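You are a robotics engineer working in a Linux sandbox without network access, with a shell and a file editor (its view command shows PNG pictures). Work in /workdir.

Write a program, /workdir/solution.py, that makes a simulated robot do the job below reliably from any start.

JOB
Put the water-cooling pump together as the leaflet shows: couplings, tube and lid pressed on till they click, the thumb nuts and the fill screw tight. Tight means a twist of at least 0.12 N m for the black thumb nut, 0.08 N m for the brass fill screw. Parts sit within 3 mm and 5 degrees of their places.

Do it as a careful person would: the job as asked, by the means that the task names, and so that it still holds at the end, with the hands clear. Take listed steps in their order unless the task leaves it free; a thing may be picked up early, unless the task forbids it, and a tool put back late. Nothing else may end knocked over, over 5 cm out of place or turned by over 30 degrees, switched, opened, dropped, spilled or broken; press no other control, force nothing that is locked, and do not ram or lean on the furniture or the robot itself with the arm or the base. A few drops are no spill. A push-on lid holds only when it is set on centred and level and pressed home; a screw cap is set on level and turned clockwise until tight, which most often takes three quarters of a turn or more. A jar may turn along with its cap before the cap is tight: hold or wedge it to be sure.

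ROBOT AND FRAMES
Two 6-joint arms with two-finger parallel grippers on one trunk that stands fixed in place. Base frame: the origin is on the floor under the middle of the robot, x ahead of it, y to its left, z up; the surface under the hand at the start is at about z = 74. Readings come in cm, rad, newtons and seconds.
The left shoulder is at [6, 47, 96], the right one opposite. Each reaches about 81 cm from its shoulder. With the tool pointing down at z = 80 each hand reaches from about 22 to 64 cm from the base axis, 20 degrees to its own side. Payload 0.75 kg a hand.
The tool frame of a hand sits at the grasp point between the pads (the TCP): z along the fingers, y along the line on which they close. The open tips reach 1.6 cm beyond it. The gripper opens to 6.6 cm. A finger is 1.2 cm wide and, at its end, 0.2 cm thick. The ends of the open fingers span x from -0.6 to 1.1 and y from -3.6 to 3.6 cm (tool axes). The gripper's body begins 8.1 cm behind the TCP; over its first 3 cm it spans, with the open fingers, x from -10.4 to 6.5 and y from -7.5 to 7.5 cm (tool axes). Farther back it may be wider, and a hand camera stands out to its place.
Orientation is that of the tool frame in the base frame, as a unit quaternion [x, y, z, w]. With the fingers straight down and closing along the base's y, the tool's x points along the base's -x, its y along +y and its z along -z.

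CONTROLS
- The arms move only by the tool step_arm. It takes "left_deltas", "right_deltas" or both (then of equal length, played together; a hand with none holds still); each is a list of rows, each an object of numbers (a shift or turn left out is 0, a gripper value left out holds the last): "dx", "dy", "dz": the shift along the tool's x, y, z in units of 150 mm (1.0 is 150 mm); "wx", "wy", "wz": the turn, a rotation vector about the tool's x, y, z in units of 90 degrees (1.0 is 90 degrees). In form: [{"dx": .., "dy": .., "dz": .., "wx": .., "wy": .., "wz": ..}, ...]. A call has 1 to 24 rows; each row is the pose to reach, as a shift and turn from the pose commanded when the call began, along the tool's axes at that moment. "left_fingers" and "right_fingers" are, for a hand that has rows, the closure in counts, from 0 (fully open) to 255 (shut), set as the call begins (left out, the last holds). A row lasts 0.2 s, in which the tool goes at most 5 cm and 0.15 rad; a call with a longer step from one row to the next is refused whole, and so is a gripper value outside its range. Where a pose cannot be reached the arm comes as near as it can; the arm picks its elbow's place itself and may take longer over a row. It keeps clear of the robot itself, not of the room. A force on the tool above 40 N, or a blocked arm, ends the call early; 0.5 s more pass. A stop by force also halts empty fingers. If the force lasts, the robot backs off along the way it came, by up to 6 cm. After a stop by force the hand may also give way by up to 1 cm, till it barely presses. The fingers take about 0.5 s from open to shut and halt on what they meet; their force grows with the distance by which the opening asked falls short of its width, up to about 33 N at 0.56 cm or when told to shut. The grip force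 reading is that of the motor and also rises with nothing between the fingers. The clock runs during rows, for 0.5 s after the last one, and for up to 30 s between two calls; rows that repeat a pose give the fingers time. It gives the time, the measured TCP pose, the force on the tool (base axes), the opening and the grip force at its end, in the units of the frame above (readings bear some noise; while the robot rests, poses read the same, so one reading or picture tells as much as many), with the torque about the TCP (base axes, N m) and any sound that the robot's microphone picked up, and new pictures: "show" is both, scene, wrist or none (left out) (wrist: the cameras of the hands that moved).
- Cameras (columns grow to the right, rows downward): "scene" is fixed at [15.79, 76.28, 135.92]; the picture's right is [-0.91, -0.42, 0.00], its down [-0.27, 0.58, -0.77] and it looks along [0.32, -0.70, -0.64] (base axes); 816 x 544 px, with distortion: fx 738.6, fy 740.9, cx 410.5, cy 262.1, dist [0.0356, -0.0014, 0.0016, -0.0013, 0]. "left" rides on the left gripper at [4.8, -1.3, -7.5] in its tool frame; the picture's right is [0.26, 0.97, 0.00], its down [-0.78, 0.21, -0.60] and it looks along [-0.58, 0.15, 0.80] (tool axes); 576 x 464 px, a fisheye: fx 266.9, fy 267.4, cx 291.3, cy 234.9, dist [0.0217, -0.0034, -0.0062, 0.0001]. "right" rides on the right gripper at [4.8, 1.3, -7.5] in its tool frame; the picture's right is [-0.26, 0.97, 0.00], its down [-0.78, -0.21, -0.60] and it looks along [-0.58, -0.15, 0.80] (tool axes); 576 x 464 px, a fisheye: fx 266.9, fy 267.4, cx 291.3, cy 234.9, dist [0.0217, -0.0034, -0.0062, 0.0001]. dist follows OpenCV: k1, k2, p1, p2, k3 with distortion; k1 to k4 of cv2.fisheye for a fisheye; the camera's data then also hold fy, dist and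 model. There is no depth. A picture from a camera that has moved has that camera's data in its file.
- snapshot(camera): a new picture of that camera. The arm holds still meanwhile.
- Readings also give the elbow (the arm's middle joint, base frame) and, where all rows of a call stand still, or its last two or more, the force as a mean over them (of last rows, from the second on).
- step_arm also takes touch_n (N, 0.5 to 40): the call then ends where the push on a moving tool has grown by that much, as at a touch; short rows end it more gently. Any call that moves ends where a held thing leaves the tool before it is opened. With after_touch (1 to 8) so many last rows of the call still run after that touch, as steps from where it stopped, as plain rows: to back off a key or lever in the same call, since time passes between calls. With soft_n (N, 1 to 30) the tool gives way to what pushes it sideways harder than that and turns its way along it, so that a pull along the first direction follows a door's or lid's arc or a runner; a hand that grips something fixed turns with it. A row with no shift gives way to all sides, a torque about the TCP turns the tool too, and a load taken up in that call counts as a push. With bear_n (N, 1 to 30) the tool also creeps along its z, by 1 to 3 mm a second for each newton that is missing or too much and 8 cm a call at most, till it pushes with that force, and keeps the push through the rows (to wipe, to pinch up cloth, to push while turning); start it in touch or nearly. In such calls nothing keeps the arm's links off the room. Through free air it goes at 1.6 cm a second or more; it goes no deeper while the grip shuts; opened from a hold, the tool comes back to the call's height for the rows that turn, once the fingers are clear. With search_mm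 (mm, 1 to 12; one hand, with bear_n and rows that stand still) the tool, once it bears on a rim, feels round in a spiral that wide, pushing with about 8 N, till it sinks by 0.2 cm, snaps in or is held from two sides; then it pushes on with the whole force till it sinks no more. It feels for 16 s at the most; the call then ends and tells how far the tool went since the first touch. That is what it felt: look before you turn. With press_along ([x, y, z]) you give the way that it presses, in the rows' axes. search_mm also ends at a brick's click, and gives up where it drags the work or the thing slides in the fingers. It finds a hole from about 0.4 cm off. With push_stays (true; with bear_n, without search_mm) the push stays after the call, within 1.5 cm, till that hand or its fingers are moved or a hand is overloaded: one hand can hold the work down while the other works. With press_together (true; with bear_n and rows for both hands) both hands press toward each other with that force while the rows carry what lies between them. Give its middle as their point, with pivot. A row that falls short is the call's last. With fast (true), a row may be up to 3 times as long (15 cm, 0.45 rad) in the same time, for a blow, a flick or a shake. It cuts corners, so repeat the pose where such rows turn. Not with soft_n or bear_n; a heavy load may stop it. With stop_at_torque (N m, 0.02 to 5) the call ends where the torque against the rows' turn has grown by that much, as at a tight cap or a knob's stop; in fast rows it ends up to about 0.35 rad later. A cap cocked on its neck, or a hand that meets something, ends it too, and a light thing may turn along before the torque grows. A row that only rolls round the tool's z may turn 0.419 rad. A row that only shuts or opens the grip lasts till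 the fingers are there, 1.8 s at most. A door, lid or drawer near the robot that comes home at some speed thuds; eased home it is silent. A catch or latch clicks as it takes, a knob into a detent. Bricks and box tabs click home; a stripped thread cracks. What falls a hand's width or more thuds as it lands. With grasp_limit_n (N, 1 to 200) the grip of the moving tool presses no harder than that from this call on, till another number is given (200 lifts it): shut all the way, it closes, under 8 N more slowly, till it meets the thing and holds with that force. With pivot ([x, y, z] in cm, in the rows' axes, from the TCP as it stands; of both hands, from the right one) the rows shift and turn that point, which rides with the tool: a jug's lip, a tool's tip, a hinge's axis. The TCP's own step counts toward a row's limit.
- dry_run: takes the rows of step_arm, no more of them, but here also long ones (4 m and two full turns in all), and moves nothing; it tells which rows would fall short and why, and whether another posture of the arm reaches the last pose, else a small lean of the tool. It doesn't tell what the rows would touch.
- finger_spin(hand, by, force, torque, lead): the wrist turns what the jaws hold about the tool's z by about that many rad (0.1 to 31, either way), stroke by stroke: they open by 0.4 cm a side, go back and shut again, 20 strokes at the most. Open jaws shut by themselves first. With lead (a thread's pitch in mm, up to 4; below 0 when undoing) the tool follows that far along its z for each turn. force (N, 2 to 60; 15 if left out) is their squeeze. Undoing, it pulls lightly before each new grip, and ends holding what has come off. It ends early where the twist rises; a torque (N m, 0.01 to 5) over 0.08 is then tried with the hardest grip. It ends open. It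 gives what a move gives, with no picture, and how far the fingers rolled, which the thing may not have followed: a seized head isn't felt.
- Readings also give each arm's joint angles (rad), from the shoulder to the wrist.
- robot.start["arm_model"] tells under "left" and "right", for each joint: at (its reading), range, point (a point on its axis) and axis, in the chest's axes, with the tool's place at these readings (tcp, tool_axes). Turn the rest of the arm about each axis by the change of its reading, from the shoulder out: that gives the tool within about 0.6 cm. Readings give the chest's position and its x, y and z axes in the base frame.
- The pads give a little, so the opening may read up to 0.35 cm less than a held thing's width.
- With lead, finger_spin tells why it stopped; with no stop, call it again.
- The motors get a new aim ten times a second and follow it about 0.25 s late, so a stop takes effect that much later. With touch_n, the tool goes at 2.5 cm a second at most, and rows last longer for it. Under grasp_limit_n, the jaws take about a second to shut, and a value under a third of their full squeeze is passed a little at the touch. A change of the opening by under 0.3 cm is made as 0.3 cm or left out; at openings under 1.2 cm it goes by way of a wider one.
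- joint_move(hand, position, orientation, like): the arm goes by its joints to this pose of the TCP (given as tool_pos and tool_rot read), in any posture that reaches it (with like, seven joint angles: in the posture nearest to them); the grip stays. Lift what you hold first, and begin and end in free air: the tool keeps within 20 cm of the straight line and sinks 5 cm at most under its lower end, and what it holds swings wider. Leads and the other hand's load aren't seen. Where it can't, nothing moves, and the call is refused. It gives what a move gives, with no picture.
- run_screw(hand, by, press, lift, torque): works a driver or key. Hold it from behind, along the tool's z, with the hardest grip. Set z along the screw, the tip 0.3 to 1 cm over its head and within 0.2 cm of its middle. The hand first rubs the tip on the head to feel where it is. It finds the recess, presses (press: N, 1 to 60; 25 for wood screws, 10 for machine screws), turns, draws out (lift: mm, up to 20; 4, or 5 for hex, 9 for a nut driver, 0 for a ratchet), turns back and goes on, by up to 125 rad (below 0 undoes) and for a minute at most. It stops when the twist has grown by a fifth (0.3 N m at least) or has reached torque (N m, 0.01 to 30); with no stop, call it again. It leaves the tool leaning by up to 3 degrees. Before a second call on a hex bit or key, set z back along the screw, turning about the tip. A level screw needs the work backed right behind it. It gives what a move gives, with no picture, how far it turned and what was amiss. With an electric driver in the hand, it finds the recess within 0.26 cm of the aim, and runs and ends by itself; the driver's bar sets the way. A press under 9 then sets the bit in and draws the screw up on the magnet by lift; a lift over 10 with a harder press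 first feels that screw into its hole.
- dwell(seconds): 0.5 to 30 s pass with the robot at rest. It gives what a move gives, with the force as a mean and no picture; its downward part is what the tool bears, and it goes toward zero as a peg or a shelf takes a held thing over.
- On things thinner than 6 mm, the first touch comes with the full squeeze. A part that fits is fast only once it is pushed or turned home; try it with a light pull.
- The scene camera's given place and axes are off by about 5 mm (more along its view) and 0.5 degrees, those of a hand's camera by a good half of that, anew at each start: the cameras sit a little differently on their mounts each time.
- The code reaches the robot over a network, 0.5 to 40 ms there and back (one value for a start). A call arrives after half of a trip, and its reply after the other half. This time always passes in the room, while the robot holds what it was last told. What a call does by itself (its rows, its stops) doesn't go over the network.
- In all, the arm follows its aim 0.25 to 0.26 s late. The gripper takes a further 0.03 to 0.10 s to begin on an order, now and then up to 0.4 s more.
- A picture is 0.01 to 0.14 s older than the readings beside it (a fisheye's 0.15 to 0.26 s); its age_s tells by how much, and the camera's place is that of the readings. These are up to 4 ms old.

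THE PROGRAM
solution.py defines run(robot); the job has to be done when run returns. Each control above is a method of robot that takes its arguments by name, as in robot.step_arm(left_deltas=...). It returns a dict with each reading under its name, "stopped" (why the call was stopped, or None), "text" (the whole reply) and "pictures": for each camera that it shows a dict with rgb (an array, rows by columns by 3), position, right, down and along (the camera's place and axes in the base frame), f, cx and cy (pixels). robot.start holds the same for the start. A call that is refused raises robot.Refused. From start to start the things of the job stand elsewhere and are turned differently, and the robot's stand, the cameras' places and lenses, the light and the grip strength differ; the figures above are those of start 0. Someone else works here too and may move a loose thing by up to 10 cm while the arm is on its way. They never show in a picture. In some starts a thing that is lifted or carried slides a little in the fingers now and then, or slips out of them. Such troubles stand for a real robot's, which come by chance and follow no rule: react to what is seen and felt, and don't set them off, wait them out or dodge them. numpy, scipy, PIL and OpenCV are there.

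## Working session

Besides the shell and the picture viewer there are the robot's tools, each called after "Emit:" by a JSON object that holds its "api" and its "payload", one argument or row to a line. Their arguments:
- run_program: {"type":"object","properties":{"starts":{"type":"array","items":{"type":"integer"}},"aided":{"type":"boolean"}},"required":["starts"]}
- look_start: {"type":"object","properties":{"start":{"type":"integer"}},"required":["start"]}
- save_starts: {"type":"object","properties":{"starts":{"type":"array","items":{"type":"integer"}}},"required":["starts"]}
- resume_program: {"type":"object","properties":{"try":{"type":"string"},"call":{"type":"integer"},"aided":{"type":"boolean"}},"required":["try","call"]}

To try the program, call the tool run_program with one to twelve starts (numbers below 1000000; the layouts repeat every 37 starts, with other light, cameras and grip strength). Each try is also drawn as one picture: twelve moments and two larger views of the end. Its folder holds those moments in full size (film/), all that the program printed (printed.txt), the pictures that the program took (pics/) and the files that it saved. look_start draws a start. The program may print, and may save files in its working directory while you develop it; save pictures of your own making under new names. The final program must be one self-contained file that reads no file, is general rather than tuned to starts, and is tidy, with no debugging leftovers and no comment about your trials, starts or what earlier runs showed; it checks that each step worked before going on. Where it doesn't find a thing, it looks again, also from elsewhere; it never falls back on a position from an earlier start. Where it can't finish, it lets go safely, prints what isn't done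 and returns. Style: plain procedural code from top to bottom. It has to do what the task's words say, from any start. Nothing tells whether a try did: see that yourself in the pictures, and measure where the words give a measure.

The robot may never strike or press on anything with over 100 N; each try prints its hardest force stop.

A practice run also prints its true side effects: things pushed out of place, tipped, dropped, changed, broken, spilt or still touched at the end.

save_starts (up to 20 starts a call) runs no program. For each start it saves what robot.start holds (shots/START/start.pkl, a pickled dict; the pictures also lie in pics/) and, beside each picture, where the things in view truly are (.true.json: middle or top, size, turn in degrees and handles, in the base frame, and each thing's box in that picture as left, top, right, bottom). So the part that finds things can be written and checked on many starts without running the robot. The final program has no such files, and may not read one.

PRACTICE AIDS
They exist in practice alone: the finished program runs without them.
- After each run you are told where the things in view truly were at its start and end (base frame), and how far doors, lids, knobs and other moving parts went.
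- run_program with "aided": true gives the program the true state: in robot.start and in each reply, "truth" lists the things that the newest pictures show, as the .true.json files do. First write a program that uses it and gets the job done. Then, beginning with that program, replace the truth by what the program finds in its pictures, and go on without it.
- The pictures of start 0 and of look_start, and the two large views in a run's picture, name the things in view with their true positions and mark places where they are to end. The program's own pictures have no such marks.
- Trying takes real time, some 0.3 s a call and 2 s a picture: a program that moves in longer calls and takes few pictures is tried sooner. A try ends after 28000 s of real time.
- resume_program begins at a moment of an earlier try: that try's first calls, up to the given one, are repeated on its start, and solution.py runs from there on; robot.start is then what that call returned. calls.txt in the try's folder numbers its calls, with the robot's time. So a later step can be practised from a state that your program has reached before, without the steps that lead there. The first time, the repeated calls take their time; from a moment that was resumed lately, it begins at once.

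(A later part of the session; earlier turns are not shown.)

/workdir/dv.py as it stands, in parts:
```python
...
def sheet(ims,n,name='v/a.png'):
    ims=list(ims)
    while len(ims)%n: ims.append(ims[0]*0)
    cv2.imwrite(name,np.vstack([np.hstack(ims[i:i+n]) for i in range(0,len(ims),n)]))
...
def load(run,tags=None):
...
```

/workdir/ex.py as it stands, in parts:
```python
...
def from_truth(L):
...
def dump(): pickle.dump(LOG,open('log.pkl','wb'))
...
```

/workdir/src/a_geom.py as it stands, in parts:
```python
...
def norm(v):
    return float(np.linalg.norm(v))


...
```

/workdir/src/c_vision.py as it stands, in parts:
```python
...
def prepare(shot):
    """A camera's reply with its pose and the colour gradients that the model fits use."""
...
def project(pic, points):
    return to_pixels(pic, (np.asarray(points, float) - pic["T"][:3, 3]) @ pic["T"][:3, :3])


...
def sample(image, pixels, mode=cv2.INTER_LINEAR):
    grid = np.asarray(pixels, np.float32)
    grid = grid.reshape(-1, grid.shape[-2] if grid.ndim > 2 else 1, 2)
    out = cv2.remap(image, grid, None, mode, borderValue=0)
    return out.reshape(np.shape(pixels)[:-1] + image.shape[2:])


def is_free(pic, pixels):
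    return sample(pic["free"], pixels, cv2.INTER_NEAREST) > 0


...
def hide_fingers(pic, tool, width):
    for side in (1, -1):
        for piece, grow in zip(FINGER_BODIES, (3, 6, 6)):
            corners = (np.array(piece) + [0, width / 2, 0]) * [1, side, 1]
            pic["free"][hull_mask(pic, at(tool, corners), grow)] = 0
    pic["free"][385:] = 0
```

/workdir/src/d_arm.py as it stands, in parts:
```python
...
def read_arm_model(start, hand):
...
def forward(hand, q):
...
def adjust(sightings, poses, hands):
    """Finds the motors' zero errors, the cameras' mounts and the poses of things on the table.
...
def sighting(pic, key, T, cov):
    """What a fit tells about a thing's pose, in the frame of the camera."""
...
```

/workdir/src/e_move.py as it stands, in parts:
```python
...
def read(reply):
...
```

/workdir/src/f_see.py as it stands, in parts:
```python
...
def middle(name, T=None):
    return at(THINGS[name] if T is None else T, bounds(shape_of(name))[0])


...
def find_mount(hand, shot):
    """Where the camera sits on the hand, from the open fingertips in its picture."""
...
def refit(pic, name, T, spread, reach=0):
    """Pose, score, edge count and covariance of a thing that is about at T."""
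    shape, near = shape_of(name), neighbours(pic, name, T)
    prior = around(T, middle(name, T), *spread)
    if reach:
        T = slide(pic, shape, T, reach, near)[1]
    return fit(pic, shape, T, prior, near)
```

Emit:
{"api": "run_program", "payload": {
  "starts": [130,131,132,133,123,114,136,107,105,111,113,125],
  "aided": true
}}

```text
start 130: the program ran to its end; ended at 87 s after 44 calls; force stops 0; side effects: none; picture: runs/037_start130/film.png
truly, at the start (base frame, cm): pump body middle [38.9, -2.8, 77.4], turned -115.0 degrees; orange impeller middle [55.5, -15.6, 75.1], turned -179.0 degrees; red seal ring middle [38.8, 14.0, 75.5], turned -95.0 degrees; white pump top middle [60.2, 13.8, 75.6], turned -7.0 degrees; blue strainer middle [48.9, -2.1, 76.8], turned 177.0 degrees; black thumb nut middle [27.5, 6.3, 74.7], turned 164.0 degrees; black thumb nut middle [29.0, -37.3, 74.7], turned -135.0 degrees; black thumb nut middle [28.9, -9.6, 74.7], turned 166.0 degrees; black thumb nut middle [48.4, -35.1, 74.7], turned 107.0 degrees; chrome hose coupling middle [51.6, -28.8, 74.9], turned -104.0 degrees; chrome hose coupling middle [29.8, -42.5, 74.9], turned 66.0 degrees; clear reservoir tube middle [62.3, -24.1, 76.3], turned -121.0 degrees; black reservoir lid middle [56.2, -5.6, 75.0], turned 168.0 degrees; brass fill screw middle [56.9, -33.3, 75.0], turned 55.0 degrees; fitting holder middle [41.6, -28.0, 74.7], turned -90.0 degrees; seal holder middle [38.8, 14.0, 74.9], turned -95.0 degrees
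truly, at the end (base frame, cm): pump body middle [38.9, -2.8, 77.4], turned -115.0 degrees; orange impeller middle [55.5, -15.6, 75.1], turned -179.0 degrees; red seal ring middle [38.8, 14.0, 75.5], turned -95.0 degrees; white pump top middle [60.2, 13.8, 75.6], turned -7.0 degrees; blue strainer middle [48.9, -2.1, 76.8], turned 177.0 degrees; black thumb nut middle [27.5, 6.3, 74.7], turned 164.0 degrees; black thumb nut middle [29.0, -37.3, 74.7], turned -135.0 degrees; black thumb nut middle [28.9, -9.6, 74.7], turned 166.0 degrees; black thumb nut middle [48.4, -35.1, 74.7], turned 107.0 degrees; chrome hose coupling middle [51.6, -28.8, 74.9], turned -104.0 degrees; chrome hose coupling middle [29.8, -42.5, 74.9], turned 66.0 degrees; clear reservoir tube middle [62.3, -24.1, 76.3], turned -121.0 degrees; black reservoir lid middle [56.2, -5.6, 75.0], turned 168.0 degrees; brass fill screw middle [56.9, -33.3, 75.0], turned 55.0 degrees; fitting holder middle [41.6, -28.0, 74.7], turned -90.0 degrees; seal holder middle [38.8, 14.0, 74.9], turned -95.0 degrees

start 131: the program ran to its end; ended at 90 s after 44 calls; force stops 0; side effects: none; picture: runs/037_start131/film.png
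truly, at the start (base frame, cm): pump body middle [43.9, 14.7, 77.4], turned -70.0 degrees; orange impeller middle [24.2, 15.3, 75.1], turned 40.0 degrees; red seal ring middle [38.5, 31.2, 75.5], turned -77.0 degrees; white pump top middle [52.4, 36.9, 75.6], turned -173.0 degrees; blue strainer middle [45.3, -25.0, 76.8], turned 149.0 degrees; black thumb nut middle [47.1, -1.5, 74.7], turned 172.0 degrees; black thumb nut middle [34.5, 7.5, 74.7], turned -80.0 degrees; black thumb nut middle [42.9, -17.5, 74.7], turned -39.0 degrees; black thumb nut middle [34.1, 11.9, 74.7], turned 135.0 degrees; chrome hose coupling middle [27.1, 7.6, 74.9], turned 91.0 degrees; chrome hose coupling middle [48.1, -12.1, 74.9], turned 88.0 degrees; clear reservoir tube middle [22.0, -22.2, 76.3], turned 179.0 degrees; black reservoir lid middle [61.3, -11.2, 75.0], turned 85.0 degrees; brass fill screw middle [23.3, -3.7, 75.0], turned -47.0 degrees; fitting holder middle [36.6, -13.0, 74.7], turned -90.0 degrees; seal holder middle [38.5, 31.2, 74.9], turned -77.0 degrees
truly, at the end (base frame, cm): pump body middle [43.9, 14.7, 77.4], turned -70.0 degrees; orange impeller middle [24.2, 15.3, 75.1], turned 40.0 degrees; red seal ring middle [38.5, 31.2, 75.5], turned -77.0 degrees; white pump top middle [52.4, 36.9, 75.6], turned -173.0 degrees; blue strainer middle [45.3, -25.0, 76.8], turned 149.0 degrees; black thumb nut middle [47.1, -1.5, 74.7], turned 172.0 degrees; black thumb nut middle [34.5, 7.5, 74.7], turned -80.0 degrees; black thumb nut middle [42.9, -17.5, 74.7], turned -39.0 degrees; black thumb nut middle [34.1, 11.9, 74.7], turned 135.0 degrees; chrome hose coupling middle [27.1, 7.6, 74.9], turned 91.0 degrees; chrome hose coupling middle [48.1, -12.1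, 74.9], turned 88.0 degrees; clear reservoir tube middle [22.0, -22.2, 76.3], turned 179.0 degrees; black reservoir lid middle [61.3, -11.2, 75.0], turned 85.0 degrees; brass fill screw middle [23.3, -3.7, 75.0], turned -47.0 degrees; fitting holder middle [36.6, -13.0, 74.7], turned -90.0 degrees; seal holder middle [38.5, 31.2, 74.9], turned -77.0 degrees

start 132: the program ran to its end; ended at 90 s after 44 calls; force stops 0; side effects: none; picture: runs/037_start132/film.png
truly, at the start (base frame, cm): pump body middle [43.5, 32.8, 77.4], turned 43.0 degrees; orange impeller middle [29.8, 19.5, 75.1], turned -84.0 degrees; red seal ring middle [22.1, 24.3, 75.5], turned -77.0 degrees; white pump top middle [24.2, 4.3, 75.6], turned -89.0 degrees; blue strainer middle [36.7, 14.3, 76.8], turned 76.0 degrees; black thumb nut middle [37.3, 0.9, 74.7], turned -127.0 degrees; black thumb nut middle [24.1, 32.4, 74.7], turned 86.0 degrees; black thumb nut middle [18.9, -9.4, 74.7], turned -95.0 degrees; black thumb nut middle [20.9, -17.1, 74.7], turned -139.0 degrees; chrome hose coupling middle [50.2, -22.6, 74.9], turned -77.0 degrees; chrome hose coupling middle [36.9, -12.9, 74.9], turned 160.0 degrees; clear reservoir tube middle [48.9, 5.9, 76.3], turned 137.0 degrees; black reservoir lid middle [41.0, -6.7, 75.0], turned 15.0 degrees; brass fill screw middle [30.0, -29.6, 75.0], turned -171.0 degrees; fitting holder middle [31.6, -13.0, 74.7], turned -90.0 degrees; seal holder middle [22.1, 24.3, 74.9], turned -77.0 degrees
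truly, at the end (base frame, cm): pump body middle [43.5, 32.8, 77.4], turned 43.0 degrees; orange impeller middle [29.8, 19.5, 75.1], turned -84.0 degrees; red seal ring middle [22.1, 24.3, 75.5], turned -77.0 degrees; white pump top middle [24.2, 4.3, 75.6], turned -89.0 degrees; blue strainer middle [36.7, 14.3, 76.8], turned 76.0 degrees; black thumb nut middle [37.3, 0.9, 74.7], turned -127.0 degrees; black thumb nut middle [24.1, 32.4, 74.7], turned 86.0 degrees; black thumb nut middle [18.9, -9.4, 74.7], turned -95.0 degrees; black thumb nut middle [20.9, -17.1, 74.7], turned -139.0 degrees; chrome hose coupling middle [50.2, -22.6, 74.9], turned -77.0 degrees; chrome hose coupling middle [36.9, -12.9, 74.9], turned 160.0 degrees; clear reservoir tube middle [48.9, 5.9, 76.3], turned 137.0 degrees; black reservoir lid middle [41.0, -6.7, 75.0], turned 15.0 degrees; brass fill screw middle [30.0, -29.6, 75.0], turned -171.0 degrees; fitting holder middle [31.6, -13.0, 74.7], turned -90.0 degrees; leaflet middle [67.7, 11.4, 87.3], turned -83.0 degrees

start 133: the program ran to its end; ended at 88 s after 44 calls; force stops 0; side effects: none; picture: runs/037_start133/film.png
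truly, at the start (base frame, cm): pump body middle [46.2, 0.9, 77.4], turned 162.0 degrees; orange impeller middle [27.7, -7.1, 75.1], turned -21.0 degrees; red seal ring middle [33.2, 29.8, 75.5], turned -90.0 degrees; white pump top middle [38.9, 14.2, 75.6], turned 7.0 degrees; blue strainer middle [46.3, -34.9, 76.8], turned 33.0 degrees; black thumb nut middle [32.6, -10.9, 74.7], turned -103.0 degrees; black thumb nut middle [30.1, -33.8, 74.7], turned 126.0 degrees; black thumb nut middle [25.5, -12.3, 74.7], turned -116.0 degrees; black thumb nut middle [44.8, -27.6, 74.7], turned -165.0 degrees; chrome hose coupling middle [29.4, 6.8, 74.9], turned 144.0 degrees; chrome hose coupling middle [42.5, -22.9, 74.9], turned -148.0 degrees; clear reservoir tube middle [56.3, -38.0, 76.3], turned -45.0 degrees; black reservoir lid middle [50.6, -14.2, 75.0], turned -153.0 degrees; brass fill screw middle [24.4, -28.0, 75.0], turned 119.0 degrees; fitting holder middle [36.6, -23.0, 74.7], turned -90.0 degrees; key switch middle [38.5, -51.9, 75.5], turned -90.0 degrees
truly, at the end (base frame, cm): pump body middle [46.2, 0.9, 77.4], turned 162.0 degrees; orange impeller middle [27.7, -7.1, 75.1], turned -21.0 degrees; red seal ring middle [33.2, 29.8, 75.5], turned -90.0 degrees; white pump top middle [38.9, 14.2, 75.6], turned 7.0 degrees; blue strainer middle [46.3, -34.9, 76.8], turned 33.0 degrees; black thumb nut middle [32.6, -10.9, 74.7], turned -103.0 degrees; black thumb nut middle [30.1, -33.8, 74.7], turned 126.0 degrees; black thumb nut middle [25.5, -12.3, 74.7], turned -116.0 degrees; black thumb nut middle [44.8, -27.6, 74.7], turned -165.0 degrees; chrome hose coupling middle [29.4, 6.8, 74.9], turned 144.0 degrees; chrome hose coupling middle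 [42.5, -22.9, 74.9], turned -148.0 degrees; clear reservoir tube middle [56.3, -38.0, 76.3], turned -45.0 degrees; black reservoir lid middle [50.6, -14.2, 75.0], turned -153.0 degrees; brass fill screw middle [24.4, -28.0, 75.0], turned 119.0 degrees; fitting holder middle [36.6, -23.0, 74.7], turned -90.0 degrees; leaflet middle [74.4, -5.5, 87.3], turned -87.0 degrees

start 123: the program ran to its end; ended at 89 s after 44 calls; force stops 0; side effects: none; picture: runs/037_start123/film.png
truly, at the start (base frame, cm): pump body middle [46.6, 9.5, 77.4], turned -90.0 degrees; orange impeller middle [30.3, 19.7, 75.1], turned -99.0 degrees; red seal ring middle [34.6, 32.2, 75.5], turned -99.0 degrees; white pump top middle [48.8, 27.5, 75.6], turned 80.0 degrees; blue strainer middle [44.2, -4.2, 76.8], turned 142.0 degrees; black thumb nut middle [33.5, -25.9, 74.7], turned 70.0 degrees; black thumb nut middle [58.0, -16.4, 74.7], turned 1.0 degrees; black thumb nut middle [54.8, 1.2, 74.7], turned -123.0 degrees; black thumb nut middle [48.8, -2.9, 74.7], turned 68.0 degrees; chrome hose coupling middle [38.2, 24.1, 74.9], turned 4.0 degrees; chrome hose coupling middle [27.0, -9.0, 74.9], turned -33.0 degrees; clear reservoir tube middle [40.5, -25.8, 76.3], turned 162.0 degrees; black reservoir lid middle [50.3, -16.3, 75.0], turned -103.0 degrees; brass fill screw middle [35.3, 11.7, 75.0], turned -48.0 degrees; fitting holder middle [35.1, -3.4, 74.7], turned -108.0 degrees; seal holder middle [34.6, 32.2, 74.9], turned -99.0 degrees
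truly, at the end (base frame, cm): pump body middle [46.6, 9.5, 77.4], turned -90.0 degrees; orange impeller middle [30.3, 19.7, 75.1], turned -99.0 degrees; red seal ring middle [34.6, 32.2, 75.5], turned -99.0 degrees; white pump top middle [48.8, 27.5, 75.6], turned 80.0 degrees; blue strainer middle [44.2, -4.2, 76.8], turned 142.0 degrees; black thumb nut middle [33.5, -25.9, 74.7], turned 70.0 degrees; black thumb nut middle [58.0, -16.4, 74.7], turned 1.0 degrees; black thumb nut middle [54.8, 1.2, 74.7], turned -123.0 degrees; black thumb nut middle [48.8, -2.9, 74.7], turned 68.0 degrees; chrome hose coupling middle [38.2, 24.1, 74.9], turned 4.0 degrees; chrome hose coupling middle [27.0, -9.0, 74.9], turned -33.0 degrees; clear reservoir tube middle [40.5, -25.8, 76.3], turned 162.0 degrees; black reservoir lid middle [50.3, -16.3, 75.0], turned -103.0 degrees; brass fill screw middle [35.3, 11.7, 75.0], turned -48.0 degrees; fitting holder middle [35.1, -3.4, 74.7], turned -108.0 degrees; leaflet middle [74.4, 3.7, 87.3], turned -92.0 degrees

start 114: the program ran to its end; ended at 86 s after 44 calls; force stops 0; side effects: none; picture: runs/037_start114/film.png
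truly, at the start (base frame, cm): pump body middle [36.8, -5.0, 77.4], turned 146.0 degrees; orange impeller middle [37.3, 9.8, 75.1], turned 148.0 degrees; red seal ring middle [38.1, 20.2, 75.5], turned -72.0 degrees; white pump top middle [55.8, 13.0, 75.6], turned 50.0 degrees; blue strainer middle [25.8, -27.0, 76.8], turned 86.0 degrees; black thumb nut middle [52.8, -12.0, 74.7], turned 46.0 degrees; black thumb nut middle [33.8, -17.6, 74.7], turned -137.0 degrees; black thumb nut middle [53.4, -42.4, 74.7], turned -56.0 degrees; black thumb nut middle [30.2, -25.3, 74.7], turned 104.0 degrees; chrome hose coupling middle [38.5, -43.1, 74.9], turned -56.0 degrees; chrome hose coupling middle [59.8, -13.2, 74.9], turned -44.0 degrees; clear reservoir tube middle [49.9, -20.5, 76.3], turned 22.0 degrees; black reservoir lid middle [31.7, -31.7, 75.0], turned 132.0 degrees; brass fill screw middle [48.3, -29.3, 75.0], turned -141.0 degrees; seal holder middle [38.1, 20.2, 74.9], turned -72.0 degrees; fitting holder middle [41.6, -28.0, 74.7], turned -90.0 degrees
truly, at the end (base frame, cm): pump body middle [36.8, -5.0, 77.4], turned 146.0 degrees; orange impeller middle [37.3, 9.8, 75.1], turned 148.0 degrees; red seal ring middle [38.1, 20.2, 75.5], turned -72.0 degrees; white pump top middle [55.8, 13.0, 75.6], turned 50.0 degrees; blue strainer middle [25.8, -27.0, 76.8], turned 86.0 degrees; black thumb nut middle [52.8, -12.0, 74.7], turned 46.0 degrees; black thumb nut middle [33.8, -17.6, 74.7], turned -137.0 degrees; black thumb nut middle [53.4, -42.4, 74.7], turned -56.0 degrees; black thumb nut middle [30.2, -25.3, 74.7], turned 104.0 degrees; chrome hose coupling middle [59.8, -13.2, 74.9], turned -44.0 degrees; clear reservoir tube middle [49.9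, -20.5, 76.3], turned 22.0 degrees; black reservoir lid middle [31.7, -31.7, 75.0], turned 132.0 degrees; brass fill screw middle [48.3, -29.3, 75.0], turned -141.0 degrees; fitting holder middle [41.6, -28.0, 74.7], turned -90.0 degrees; leaflet middle [75.3, -18.5, 87.3], turned -96.0 degrees; seal holder middle [38.1, 20.2, 74.9], turned -72.0 degrees

start 136: the program ran to its end; ended at 88 s after 44 calls; force stops 0; side effects: none; picture: runs/037_start136/film.png
truly, at the start (base frame, cm): pump body middle [51.6, 4.5, 77.4], turned 30.0 degrees; orange impeller middle [44.8, 19.3, 75.1], turned -175.0 degrees; red seal ring middle [32.1, 28.6, 75.5], turned -70.0 degrees; white pump top middle [48.6, 30.3, 75.6], turned -141.0 degrees; blue strainer middle [47.8, -22.7, 76.8], turned -126.0 degrees; black thumb nut middle [58.9, -18.2, 74.7], turned -107.0 degrees; black thumb nut middle [30.9, -33.4, 74.7], turned 16.0 degrees; black thumb nut middle [35.4, -29.9, 74.7], turned 37.0 degrees; black thumb nut middle [34.0, -19.3, 74.7], turned -122.0 degrees; chrome hose coupling middle [34.4, -6.2, 74.9], turned 36.0 degrees; chrome hose coupling middle [65.7, -7.4, 74.9], turned -57.0 degrees; clear reservoir tube middle [54.0, -10.8, 76.3], turned 41.0 degrees; black reservoir lid middle [48.6, -30.7, 75.0], turned 39.0 degrees; brass fill screw middle [32.9, 3.6, 75.0], turned 68.0 degrees; fitting holder middle [41.6, -18.0, 74.7], turned -90.0 degrees; seal holder middle [32.1, 28.6, 74.9], turned -70.0 degrees
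truly, at the end (base frame, cm): pump body middle [51.6, 4.5, 77.4], turned 30.0 degrees; orange impeller middle [44.8, 19.3, 75.1], turned -175.0 degrees; red seal ring middle [32.1, 28.6, 75.5], turned -70.0 degrees; white pump top middle [48.6, 30.3, 75.6], turned -141.0 degrees; blue strainer middle [47.8, -22.7, 76.8], turned -126.0 degrees; black thumb nut middle [58.9, -18.2, 74.7], turned -107.0 degrees; black thumb nut middle [30.9, -33.4, 74.7], turned 16.0 degrees; black thumb nut middle [35.4, -29.9, 74.7], turned 37.0 degrees; black thumb nut middle [34.0, -19.3, 74.7], turned -122.0 degrees; chrome hose coupling middle [34.4, -6.2, 74.9], turned 36.0 degrees; chrome hose coupling middle [65.7, -7.4, 74.9], turned -57.0 degrees; clear reservoir tube middle [54.0, -10.8, 76.3], turned 41.0 degrees; black reservoir lid middle [48.6, -30.7, 75.0], turned 39.0 degrees; brass fill screw middle [32.9, 3.6, 75.0], turned 68.0 degrees; fitting holder middle [41.6, -18.0, 74.7], turned -90.0 degrees; seal holder middle [32.1, 28.6, 74.9], turned -70.0 degrees

start 107: the program ran to its end; ended at 88 s after 44 calls; force stops 0; side effects: none; picture: runs/037_start107/film.png
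truly, at the start (base frame, cm): pump body middle [50.3, 1.1, 77.4], turned -88.0 degrees; orange impeller middle [49.7, 16.0, 75.1], turned 61.0 degrees; red seal ring middle [47.1, 29.4, 75.5], turned -104.0 degrees; white pump top middle [63.4, 25.5, 75.6], turned -37.0 degrees; blue strainer middle [61.9, -18.3, 76.8], turned 133.0 degrees; black thumb nut middle [36.0, 14.8, 74.7], turned 121.0 degrees; black thumb nut middle [58.3, 12.6, 74.7], turned 31.0 degrees; black thumb nut middle [63.6, -32.2, 74.7], turned -49.0 degrees; black thumb nut middle [34.3, 9.3, 74.7], turned 51.0 degrees; chrome hose coupling middle [43.3, 16.9, 74.9], turned -126.0 degrees; chrome hose coupling middle [41.5, -19.1, 74.9], turned 175.0 degrees; clear reservoir tube middle [37.9, -4.6, 76.3], turned -173.0 degrees; black reservoir lid middle [31.9, -28.0, 75.0], turned -129.0 degrees; brass fill screw middle [58.6, -34.7, 75.0], turned -28.0 degrees; seal holder middle [47.1, 29.4, 74.9], turned -104.0 degrees; fitting holder middle [45.0, -19.2, 74.7], turned -87.0 degrees
truly, at the end (base frame, cm): pump body middle [50.3, 1.1, 77.4], turned -88.0 degrees; orange impeller middle [49.7, 16.0, 75.1], turned 61.0 degrees; red seal ring middle [47.1, 29.4, 75.5], turned -104.0 degrees; white pump top middle [63.4, 25.5, 75.6], turned -37.0 degrees; blue strainer middle [61.9, -18.3, 76.8], turned 133.0 degrees; black thumb nut middle [36.0, 14.8, 74.7], turned 121.0 degrees; black thumb nut middle [58.3, 12.6, 74.7], turned 31.0 degrees; black thumb nut middle [63.6, -32.2, 74.7], turned -49.0 degrees; black thumb nut middle [34.3, 9.3, 74.7], turned 51.0 degrees; chrome hose coupling middle [43.3, 16.9, 74.9], turned -126.0 degrees; chrome hose coupling middle [41.5,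 -19.1, 74.9], turned 175.0 degrees; clear reservoir tube middle [37.9, -4.6, 76.3], turned -173.0 degrees; black reservoir lid middle [31.9, -28.0, 75.0], turned -129.0 degrees; brass fill screw middle [58.6, -34.7, 75.0], turned -28.0 degrees; fitting holder middle [45.0, -19.2, 74.7], turned -87.0 degrees; leaflet middle [77.4, -7.4, 87.3], turned -89.0 degrees

start 105: the program ran to its end; ended at 88 s after 44 calls; force stops 0; side effects: none; picture: runs/037_start105/film.png
truly, at the start (base frame, cm): pump body middle [54.5, 0.1, 77.4], turned -27.0 degrees; orange impeller middle [41.5, 2.9, 75.1], turned 63.0 degrees; red seal ring middle [34.4, 29.7, 75.5], turned -81.0 degrees; white pump top middle [57.7, 24.7, 75.6], turned -64.0 degrees; blue strainer middle [49.7, -10.6, 76.8], turned 136.0 degrees; black thumb nut middle [42.0, 12.6, 74.7], turned 155.0 degrees; black thumb nut middle [48.4, -27.4, 74.7], turned -75.0 degrees; black thumb nut middle [49.0, -16.8, 74.7], turned 70.0 degrees; black thumb nut middle [39.4, -3.7, 74.7], turned -166.0 degrees; chrome hose coupling middle [33.3, 1.3, 74.9], turned 140.0 degrees; chrome hose coupling middle [29.8, -14.3, 74.9], turned -82.0 degrees; clear reservoir tube middle [50.8, -37.4, 76.3], turned -149.0 degrees; black reservoir lid middle [30.0, -26.5, 75.0], turned 137.0 degrees; brass fill screw middle [61.3, -26.5, 75.0], turned 16.0 degrees; seal holder middle [34.4, 29.7, 74.9], turned -81.0 degrees; fitting holder middle [41.6, -23.0, 74.7], turned -90.0 degrees
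truly, at the end (base frame, cm): pump body middle [54.5, 0.1, 77.4], turned -27.0 degrees; orange impeller middle [41.5, 2.9, 75.1], turned 63.0 degrees; red seal ring middle [34.4, 29.7, 75.5], turned -81.0 degrees; white pump top middle [57.7, 24.7, 75.6], turned -64.0 degrees; blue strainer middle [49.7, -10.6, 76.8], turned 136.0 degrees; black thumb nut middle [42.0, 12.6, 74.7], turned 155.0 degrees; black thumb nut middle [48.4, -27.4, 74.7], turned -75.0 degrees; black thumb nut middle [49.0, -16.8, 74.7], turned 70.0 degrees; black thumb nut middle [39.4, -3.7, 74.7], turned -166.0 degrees; chrome hose coupling middle [33.3, 1.3, 74.9], turned 140.0 degrees; chrome hose coupling middle [29.8, -14.3, 74.9], turned -82.0 degrees; clear reservoir tube middle [50.8, -37.4, 76.3], turned -149.0 degrees; black reservoir lid middle [30.0, -26.5, 75.0], turned 137.0 degrees; brass fill screw middle [61.3, -26.5, 75.0], turned 16.0 degrees; fitting holder middle [41.6, -23.0, 74.7], turned -90.0 degrees; leaflet middle [79.3, -6.5, 87.3], turned -81.0 degrees

start 111: the program ran to its end; ended at 88 s after 44 calls; force stops 0; side effects: none; picture: runs/037_start111/film.png
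truly, at the start (base frame, cm): pump body middle [40.5, 5.1, 77.4], turned -3.0 degrees; orange impeller middle [50.9, 15.2, 75.1], turned 76.0 degrees; red seal ring middle [31.4, 32.6, 75.5], turned -88.0 degrees; white pump top middle [42.0, 21.9, 75.6], turned -74.0 degrees; blue strainer middle [48.1, -11.3, 76.8], turned -36.0 degrees; black thumb nut middle [43.6, -13.8, 74.7], turned 34.0 degrees; black thumb nut middle [47.7, -2.8, 74.7], turned 103.0 degrees; black thumb nut middle [30.4, 24.7, 74.7], turned 179.0 degrees; black thumb nut middle [31.4, -3.2, 74.7], turned -149.0 degrees; chrome hose coupling middle [38.6, -28.1, 74.9], turned -37.0 degrees; chrome hose coupling middle [22.7, -25.9, 74.9], turned 29.0 degrees; clear reservoir tube middle [26.1, -15.9, 76.3], turned 144.0 degrees; black reservoir lid middle [55.8, -0.2, 75.0], turned 7.0 degrees; brass fill screw middle [29.2, -29.2, 75.0], turned -151.0 degrees; fitting holder middle [36.6, -13.0, 74.7], turned -90.0 degrees; key switch middle [38.5, -41.9, 75.5], turned -90.0 degrees
truly, at the end (base frame, cm): pump body middle [40.5, 5.1, 77.4], turned -3.0 degrees; orange impeller middle [50.9, 15.2, 75.1], turned 76.0 degrees; red seal ring middle [31.4, 32.6, 75.5], turned -88.0 degrees; white pump top middle [42.0, 21.9, 75.6], turned -74.0 degrees; blue strainer middle [48.1, -11.3, 76.8], turned -36.0 degrees; black thumb nut middle [43.6, -13.8, 74.7], turned 34.0 degrees; black thumb nut middle [47.7, -2.8, 74.7], turned 103.0 degrees; black thumb nut middle [30.4, 24.7, 74.7], turned 179.0 degrees; black thumb nut middle [31.4, -3.2, 74.7], turned -149.0 degrees; chrome hose coupling middle [38.6, -28.1, 74.9], turned -37.0 degrees; chrome hose coupling middle [22.7, -25.9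, 74.9], turned 29.0 degrees; clear reservoir tube middle [26.1, -15.9, 76.3], turned 144.0 degrees; black reservoir lid middle [55.8, -0.2, 75.0], turned 7.0 degrees; brass fill screw middle [29.2, -29.2, 75.0], turned -151.0 degrees; fitting holder middle [36.6, -13.0, 74.7], turned -90.0 degrees; seal holder middle [31.4, 32.6, 74.9], turned -88.0 degrees

start 113: the program ran to its end; ended at 88 s after 44 calls; force stops 0; side effects: none; picture: runs/037_start113/film.png
truly, at the start (base frame, cm): pump body middle [39.1, 3.4, 77.4], turned 175.0 degrees; orange impeller middle [22.3, 27.4, 75.1], turned 52.0 degrees; red seal ring middle [31.0, 24.8, 75.5], turned -78.0 degrees; white pump top middle [49.0, 24.3, 75.6], turned -60.0 degrees; blue strainer middle [44.8, -19.2, 76.8], turned -177.0 degrees; black thumb nut middle [24.0, -1.1, 74.7], turned 118.0 degrees; black thumb nut middle [38.2, -10.5, 74.7], turned 9.0 degrees; black thumb nut middle [19.7, -9.6, 74.7], turned -157.0 degrees; black thumb nut middle [36.6, 17.4, 74.7], turned -79.0 degrees; chrome hose coupling middle [47.1, 12.8, 74.9], turned 130.0 degrees; chrome hose coupling middle [22.4, 4.5, 74.9], turned -120.0 degrees; clear reservoir tube middle [24.0, 11.9, 76.3], turned -53.0 degrees; black reservoir lid middle [50.3, -13.9, 75.0], turned -80.0 degrees; brass fill screw middle [37.5, -5.9, 75.0], turned 89.0 degrees; seal holder middle [31.0, 24.8, 74.9], turned -78.0 degrees; fitting holder middle [31.6, -18.0, 74.7], turned -90.0 degrees
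truly, at the end (base frame, cm): pump body middle [39.1, 3.4, 77.4], turned 175.0 degrees; orange impeller middle [22.3, 27.4, 75.1], turned 52.0 degrees; red seal ring middle [31.0, 24.8, 75.5], turned -78.0 degrees; white pump top middle [49.0, 24.3, 75.6], turned -60.0 degrees; blue strainer middle [44.8, -19.2, 76.8], turned -177.0 degrees; black thumb nut middle [24.0, -1.1, 74.7], turned 118.0 degrees; black thumb nut middle [38.2, -10.5, 74.7], turned 9.0 degrees; black thumb nut middle [19.7, -9.6, 74.7], turned -157.0 degrees; black thumb nut middle [36.6, 17.4, 74.7], turned -79.0 degrees; chrome hose coupling middle [47.1, 12.8, 74.9], turned 130.0 degrees; chrome hose coupling middle [22.4, 4.5, 74.9], turned -120.0 degrees; clear reservoir tube middle [24.0, 11.9, 76.3], turned -53.0 degrees; black reservoir lid middle [50.3, -13.9, 75.0], turned -80.0 degrees; brass fill screw middle [37.5, -5.9, 75.0], turned 89.0 degrees; leaflet middle [68.6, 1.3, 87.3], turned -97.0 degrees; fitting holder middle [31.6, -18.0, 74.7], turned -90.0 degrees

start 125: the program ran to its end; ended at 89 s after 44 calls; force stops 0; side effects: none; picture: runs/037_start125/film.png
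truly, at the start (base frame, cm): pump body middle [48.8, -2.6, 77.4], turned -178.0 degrees; orange impeller middle [43.2, 28.5, 75.1], turned -62.0 degrees; red seal ring middle [26.0, 18.1, 75.5], turned -69.0 degrees; white pump top middle [43.1, 12.1, 75.6], turned -41.0 degrees; blue strainer middle [24.6, -21.4, 76.8], turned 178.0 degrees; black thumb nut middle [32.7, -39.6, 74.7], turned -122.0 degrees; black thumb nut middle [25.2, 3.6, 74.7], turned 1.0 degrees; black thumb nut middle [31.7, -33.8, 74.7], turned -11.0 degrees; black thumb nut middle [35.1, -9.6, 74.7], turned -52.0 degrees; chrome hose coupling middle [27.3, -4.6, 74.9], turned 84.0 degrees; chrome hose coupling middle [44.9, -33.0, 74.9], turned -29.0 degrees; clear reservoir tube middle [24.1, -31.7, 76.3], turned 148.0 degrees; black reservoir lid middle [27.4, -15.2, 75.0], turned 142.0 degrees; brass fill screw middle [36.3, -4.2, 75.0], turned -106.0 degrees; fitting holder middle [36.6, -23.0, 74.7], turned -90.0 degrees; seal holder middle [26.0, 18.1, 74.9], turned -69.0 degrees
truly, at the end (base frame, cm): pump body middle [48.8, -2.6, 77.4], turned -178.0 degrees; orange impeller middle [43.2, 28.5, 75.1], turned -62.0 degrees; red seal ring middle [26.0, 18.1, 75.5], turned -69.0 degrees; white pump top middle [43.1, 12.1, 75.6], turned -41.0 degrees; blue strainer middle [24.6, -21.4, 76.8], turned 178.0 degrees; black thumb nut middle [32.7, -39.6, 74.7], turned -122.0 degrees; black thumb nut middle [25.2, 3.6, 74.7], turned 1.0 degrees; black thumb nut middle [35.1, -9.6, 74.7], turned -52.0 degrees; chrome hose coupling middle [27.3, -4.6, 74.9], turned 84.0 degrees; chrome hose coupling middle [44.9, -33.0, 74.9], turned -29.0 degrees; clear reservoir tube middle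 [24.1, -31.7, 76.3], turned 148.0 degrees; black reservoir lid middle [27.4, -15.2, 75.0], turned 142.0 degrees; brass fill screw middle [36.3, -4.2, 75.0], turned -106.0 degrees; fitting holder middle [36.6, -23.0, 74.7], turned -90.0 degrees; leaflet middle [71.8, 7.2, 87.3], turned -81.0 degrees; seal holder middle [26.0, 18.1, 74.9], turned -69.0 degrees
```

```bash
cd /workdir
cat > an31.py <<'E'
from dv import *
D=pickle.load(open('runs/037_start133/survey.pkl','rb'))
ims=[cv2.resize(v['shot']['rgb'][:400,:,::-1],None,fx=.7,fy=.7,interpolation=cv2.INTER_AREA) for v in D['views']]
sheet(ims,4)
print({t['name'] for v in D['views'] for t in v['truth']})
print([t for v in D['views'] for t in v['truth'] if t['name']=='leaflet'][0])
E
python3 an31.py
```

```text
{'seal holder', 'orange impeller', 'clear reservoir tube', 'leaflet', 'brass fill screw', 'black thumb nut', 'red seal ring', 'pump body', 'blue strainer', 'white pump top', 'chrome hose coupling', 'fitting holder', 'four-pin power lead', 'switch holder', 'black reservoir lid', 'key switch'}
{'name': 'leaflet', 'centre': [74.4, -5.5, 87.3], 'size': [42.0, 19.3, 26.5], 'yaw': -87.0, 'tilt': 0, 'foot_top_z': [74.0, 100.5]}
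```

View /workdir/v/a.png

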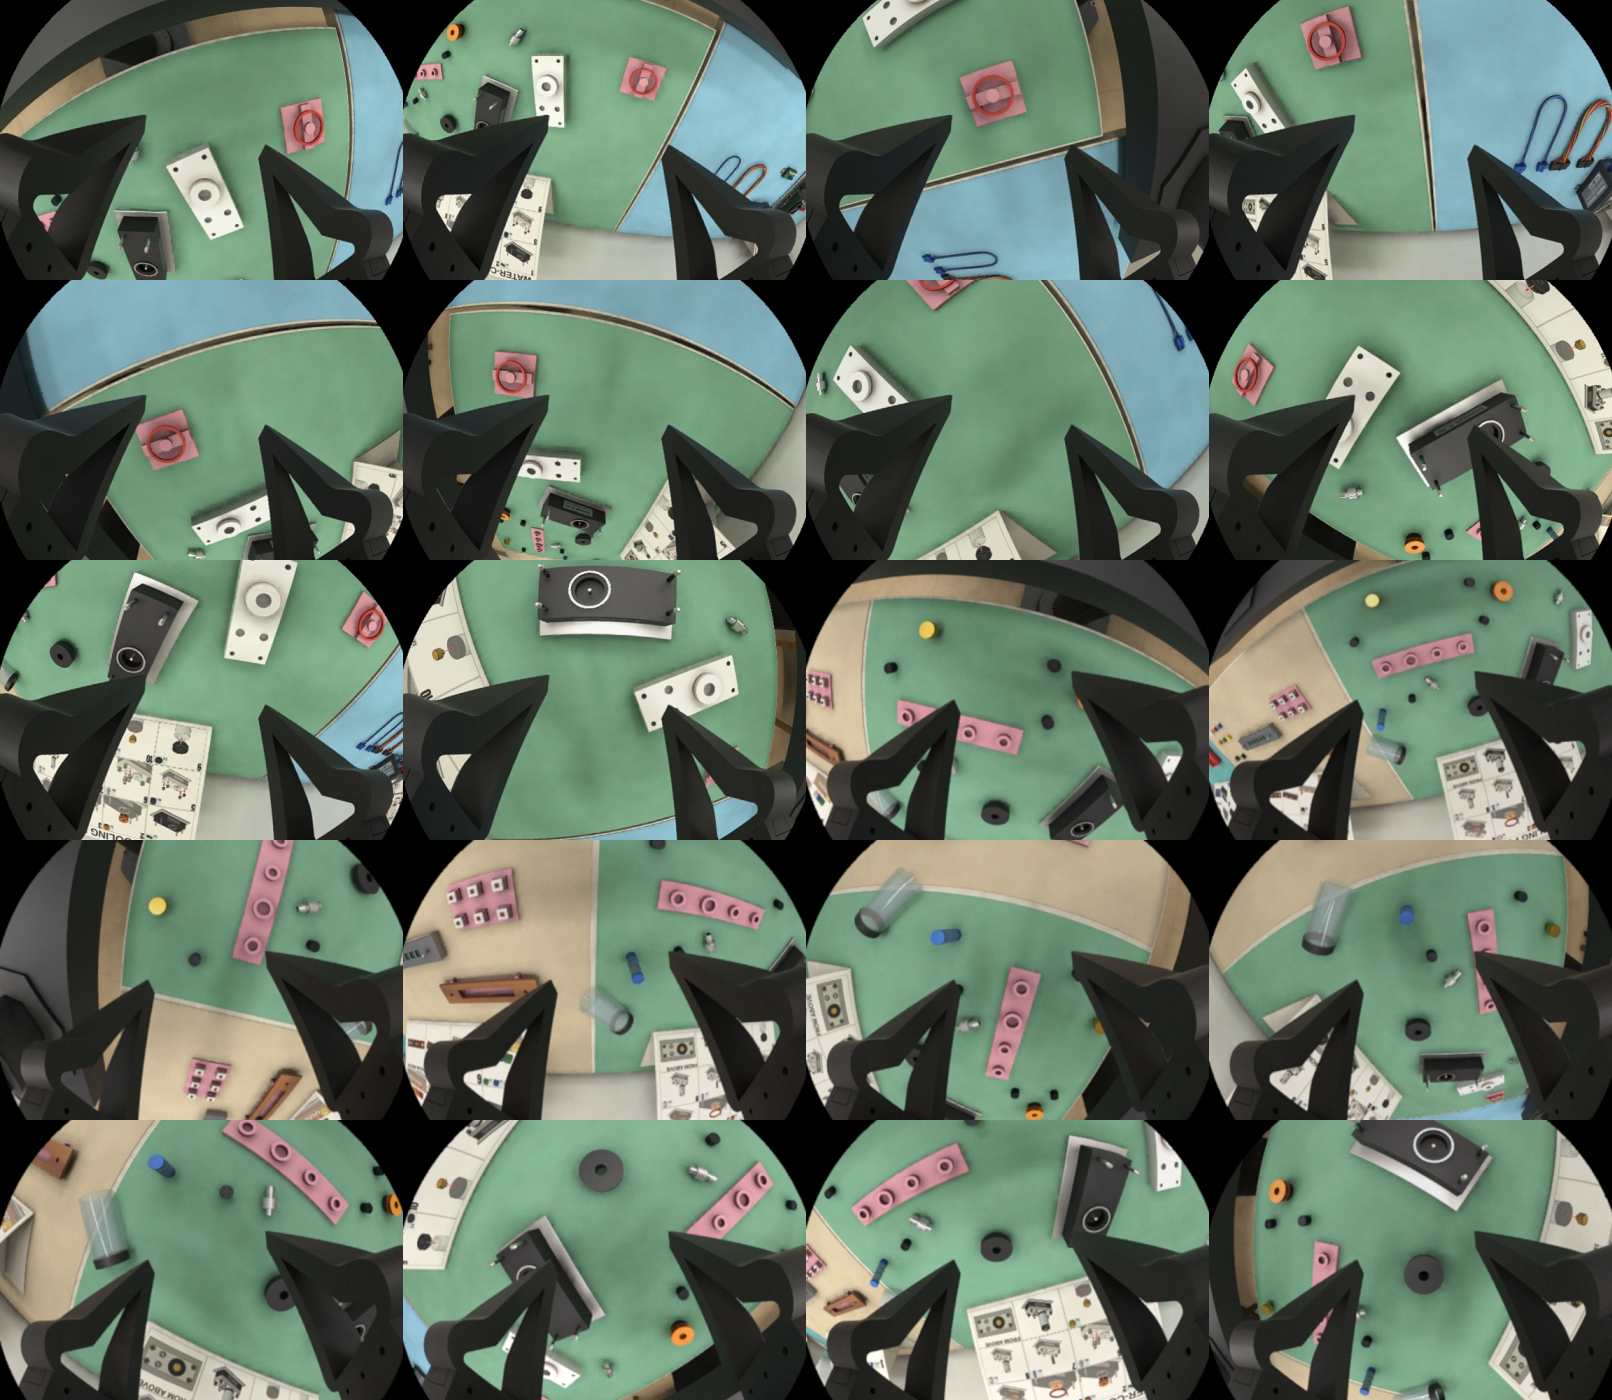

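```bash
cd /workdir; cat > sv.py <<'E'
from ex import *
import dv
SV=[130,131,132,133,123,114,136,107,105,111,113,125]
def load_survey(s,run='037'):
    D=pickle.load(open(f'/workdir/runs/{run}_start{s}/survey.pkl','rb'));st=D['start']
    THINGS.clear();MOUNTED.clear();OBSTACLES.clear();SIGHTINGS.clear()
    for h in HANDS: read_arm_model(st,h)
    read(st);L=list(st['truth'])
    for v in D['views']:
        for t in v['truth']:
            if not any(o['name']==t['name'] and o['centre']==t['centre'] for o in L): L.append(t)
    D['L']=L;D['truth']=from_truth(L)
    return D
def truth_calibrated(s):
    D=load_survey(s)
    for h in HANDS: sc,M=find_mount(h,D['start']['pictures'][h]);ARM[h]['mount']=ARM[h]['seen mount']=M
    THINGS.update(D['truth']);pics=[]
    for v in D['views']:
        h=v['hand'];pic=prepare(v['shot']);T=forward(h,v['q']);pic.update(hand=h,q=v['q'],T=T@ARM[h]['mount']);hide_fingers(pic,T,v['w']);pics.append(pic)
    for it in range(3):
        S=[]
        for pic in pics:
            h=pic['hand'];pic['T']=forward(h,pic['q']+ARM[h]['zero'])@ARM[h]['mount']
            for n in('body','top','fitting holder','seal holder','impeller','lid'):
                if n not in THINGS or not is_free(pic,project(pic,middle(n))[None])[0] or norm(middle(n)-pic['T'][:3,3])>45: continue
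                T,sc,k,cov=refit(pic,n,THINGS[n],(2,1,.06,.08),40 if it==0 else 6)
                if sc>.6 and k>25: S.append(sighting(pic,n,T,cov))
        THINGS.update(adjust(S,THINGS,HANDS))
    for pic in pics: h=pic['hand'];pic['T']=forward(h,pic['q']+ARM[h]['zero'])@ARM[h]['mount']
    return D,pics,S
E
cat > an32.py <<'E'
from sv import *
out={}
for s in SV:
    t0=time.time();D,pics,S=truth_calibrated(s)
    e=np.array([gap(D['truth'][n],THINGS[n])[[0,1,5]] for n in ('body','top','fitting holder','seal holder','impeller','lid')])
    print(s,len(S),'err mm',(e[:,:2]*10).round().astype(int).tolist(),ARM['left']['zero']/DEG,ARM['right']['zero']/DEG,round(time.time()-t0),flush=True)
    for h in HANDS:
        px=[]
        for pic in pics:
            if pic['hand']!=h: continue
            G=np.array([(x,y,74.) for x in range(32,56) for y in range(-25,28)]);u=project(pic,G);ok=is_free(pic,u)
            if ok.sum()>150: px.append(np.median(sample(pic['rgb'],u[ok]),0))
        px=np.array(px);print('    ',h,np.median(px,0),px.std(0))
    out[s]=dict(T=[p['T'] for p in pics],things=dict(THINGS),zero={h:ARM[h]['zero'] for h in HANDS},mount={h:ARM[h]['mount'] for h in HANDS})
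pickle.dump(out,open('svcal.pkl','wb'))
E
python3 an32.py
```

```text
130 50 err mm [[3, 2], [3, 5], [5, 2], [2, 3], [5, 4], [5, 4]] [ 0.6   0.04 -0.29  0.03  0.88  4.95] [ 0.43 -0.65 -0.31 -0.61 -0.59  2.85] 6
     left [118.  161.5 141.5] [5.42 7.35 6.38]
     right [ 95.  132.5 117. ] [ 7.58 10.25  9.27]
131 40 err mm [[5, 5], [1, 7], [8, 4], [2, 5], [4, 2], [10, 7]] [ 1.28 -0.23  0.16 -0.94  0.13  0.3 ] [-0.24 -0.24  0.02  2.11 -3.25 -1.32] 5
     left [107.  151.  123.5] [5.   7.08 5.89]
     right [ 96.  143.5 122. ] [4.08 6.67 5.43]
132 45 err mm [[6, -1], [4, 0], [2, 0], [5, 1], [5, 0], [4, -1]] [ 0.14  0.06 -0.27 -0.61 -1.05  1.85] [-3.1  -0.27 -0.17  6.45  1.42 -2.73] 5
     left [108.  151.5 122. ] [5.62 7.84 6.3 ]
     right [ 97.  142.5 118. ] [ 7.58 10.32  8.93]
133 46 err mm [[3, 0], [4, 0], [2, 0], [4, 1], [3, 0], [3, -1]] [-0.64 -0.13  0.09  1.77 -1.43  0.38] [-0.66 -0.28  0.21  1.21 -0.61  1.08] 5
     left [116.5 159.  126. ] [5.08 6.49 5.49]
     right [115.5  154.   127.75] [4.42 5.27 4.65]
123 48 err mm [[7, -5], [9, -5], [5, -4], [9, -3], [7, -3], [4, -6]] [-0.32  0.09 -0.5  -0.36 -2.15 -1.73] [-0.57  0.04 -0.36 -0.8   0.88  1.39] 6
     left [ 82.5 113.5  92.5] [4.21 5.13 4.32]
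     right [102.  140.5 114. ] [5.9  8.58 7.27]
114 51 err mm [[1, -1], [2, -1], [2, -1], [2, -1], [1, -1], [2, -1]] [-1.01  0.37 -0.63  2.64  0.11  0.59] [ 0.48 -0.13 -0.1  -1.4  -0.26 -2.6 ] 6
     left [111. 151. 129.] [3.94 5.19 5.02]
     right [111.75 156.   134.75] [5.64 7.89 6.65]
136 48 err mm [[6, -2], [6, -2], [5, -2], [5, -1], [6, -1], [6, -2]] [ 0.92 -0.12 -0.29 -2.62 -0.71 -1.71] [ 0.23  0.23 -0.41 -1.38 -0.54 -0.19] 6
     left [ 96.   136.25 111.25] [3.66 5.27 4.37]
     right [ 78.  107.5  88.5] [5.43 7.95 6.42]
107 41 err mm [[3, 10], [0, 11], [6, 8], [0, 9], [2, 9], [6, 6]] [-0.46  0.2  -0.15  3.96  1.03  0.18] [-0.59 -0.4   0.02  3.89 -1.92 -4.63] 5
     left [ 91.  132.  106.5] [5.43 7.67 6.41]
     right [ 95.5 136.5 107.5] [5.83 9.23 6.77]
105 45 err mm [[-4, 2], [-5, 2], [-5, 1], [-6, 1], [-4, 1], [-5, 1]] [ 1.49 -0.17 -0.04 -3.01  2.28  0.44] [-2.08 -0.35  0.37  4.85  1.26 -2.37] 5
     left [128.5 179.  157. ] [6.21 8.1  7.21]
     right [130.5 184.  159.5] [ 7.   10.4   8.38]
111 49 err mm [[4, 1], [2, 1], [4, 0], [1, 1], [4, 1], [4, 2]] [ 1.05 -0.35  0.11 -2.11  0.01  1.08] [ 0.47 -0.23  0.28 -1.06 -1.72  4.  ] 6
     left [ 93.5 131.  108.5] [4.61 5.39 4.67]
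     right [ 92.  126.  104.5] [4.09 4.8  4.49]
113 49 err mm [[4, -2], [6, -2], [2, -2], [5, -1], [4, 0], [3, -1]] [-0.31 -0.   -1.27  0.31  0.41 -0.15] [-1.04 -0.61 -0.11  1.33  0.86  1.6 ] 6
     left [103.5  140.75 112.75] [3.98 5.03 4.21]
     right [102.  144.  118.5] [5.76 7.87 6.82]
125 36 err mm [[1, -2], [2, -2], [0, -3], [1, -2], [2, -1], [0, -3]] [-0.08  0.13 -0.4  -0.19  0.02  4.8 ] [ 1.23  0.08 -0.09 -4.1   0.03  2.71] 5
     left [106.5 153.5 133.5] [4.91 6.09 5.74]
     right [ 95. 142. 127.] [2.9  5.2  4.49]
```

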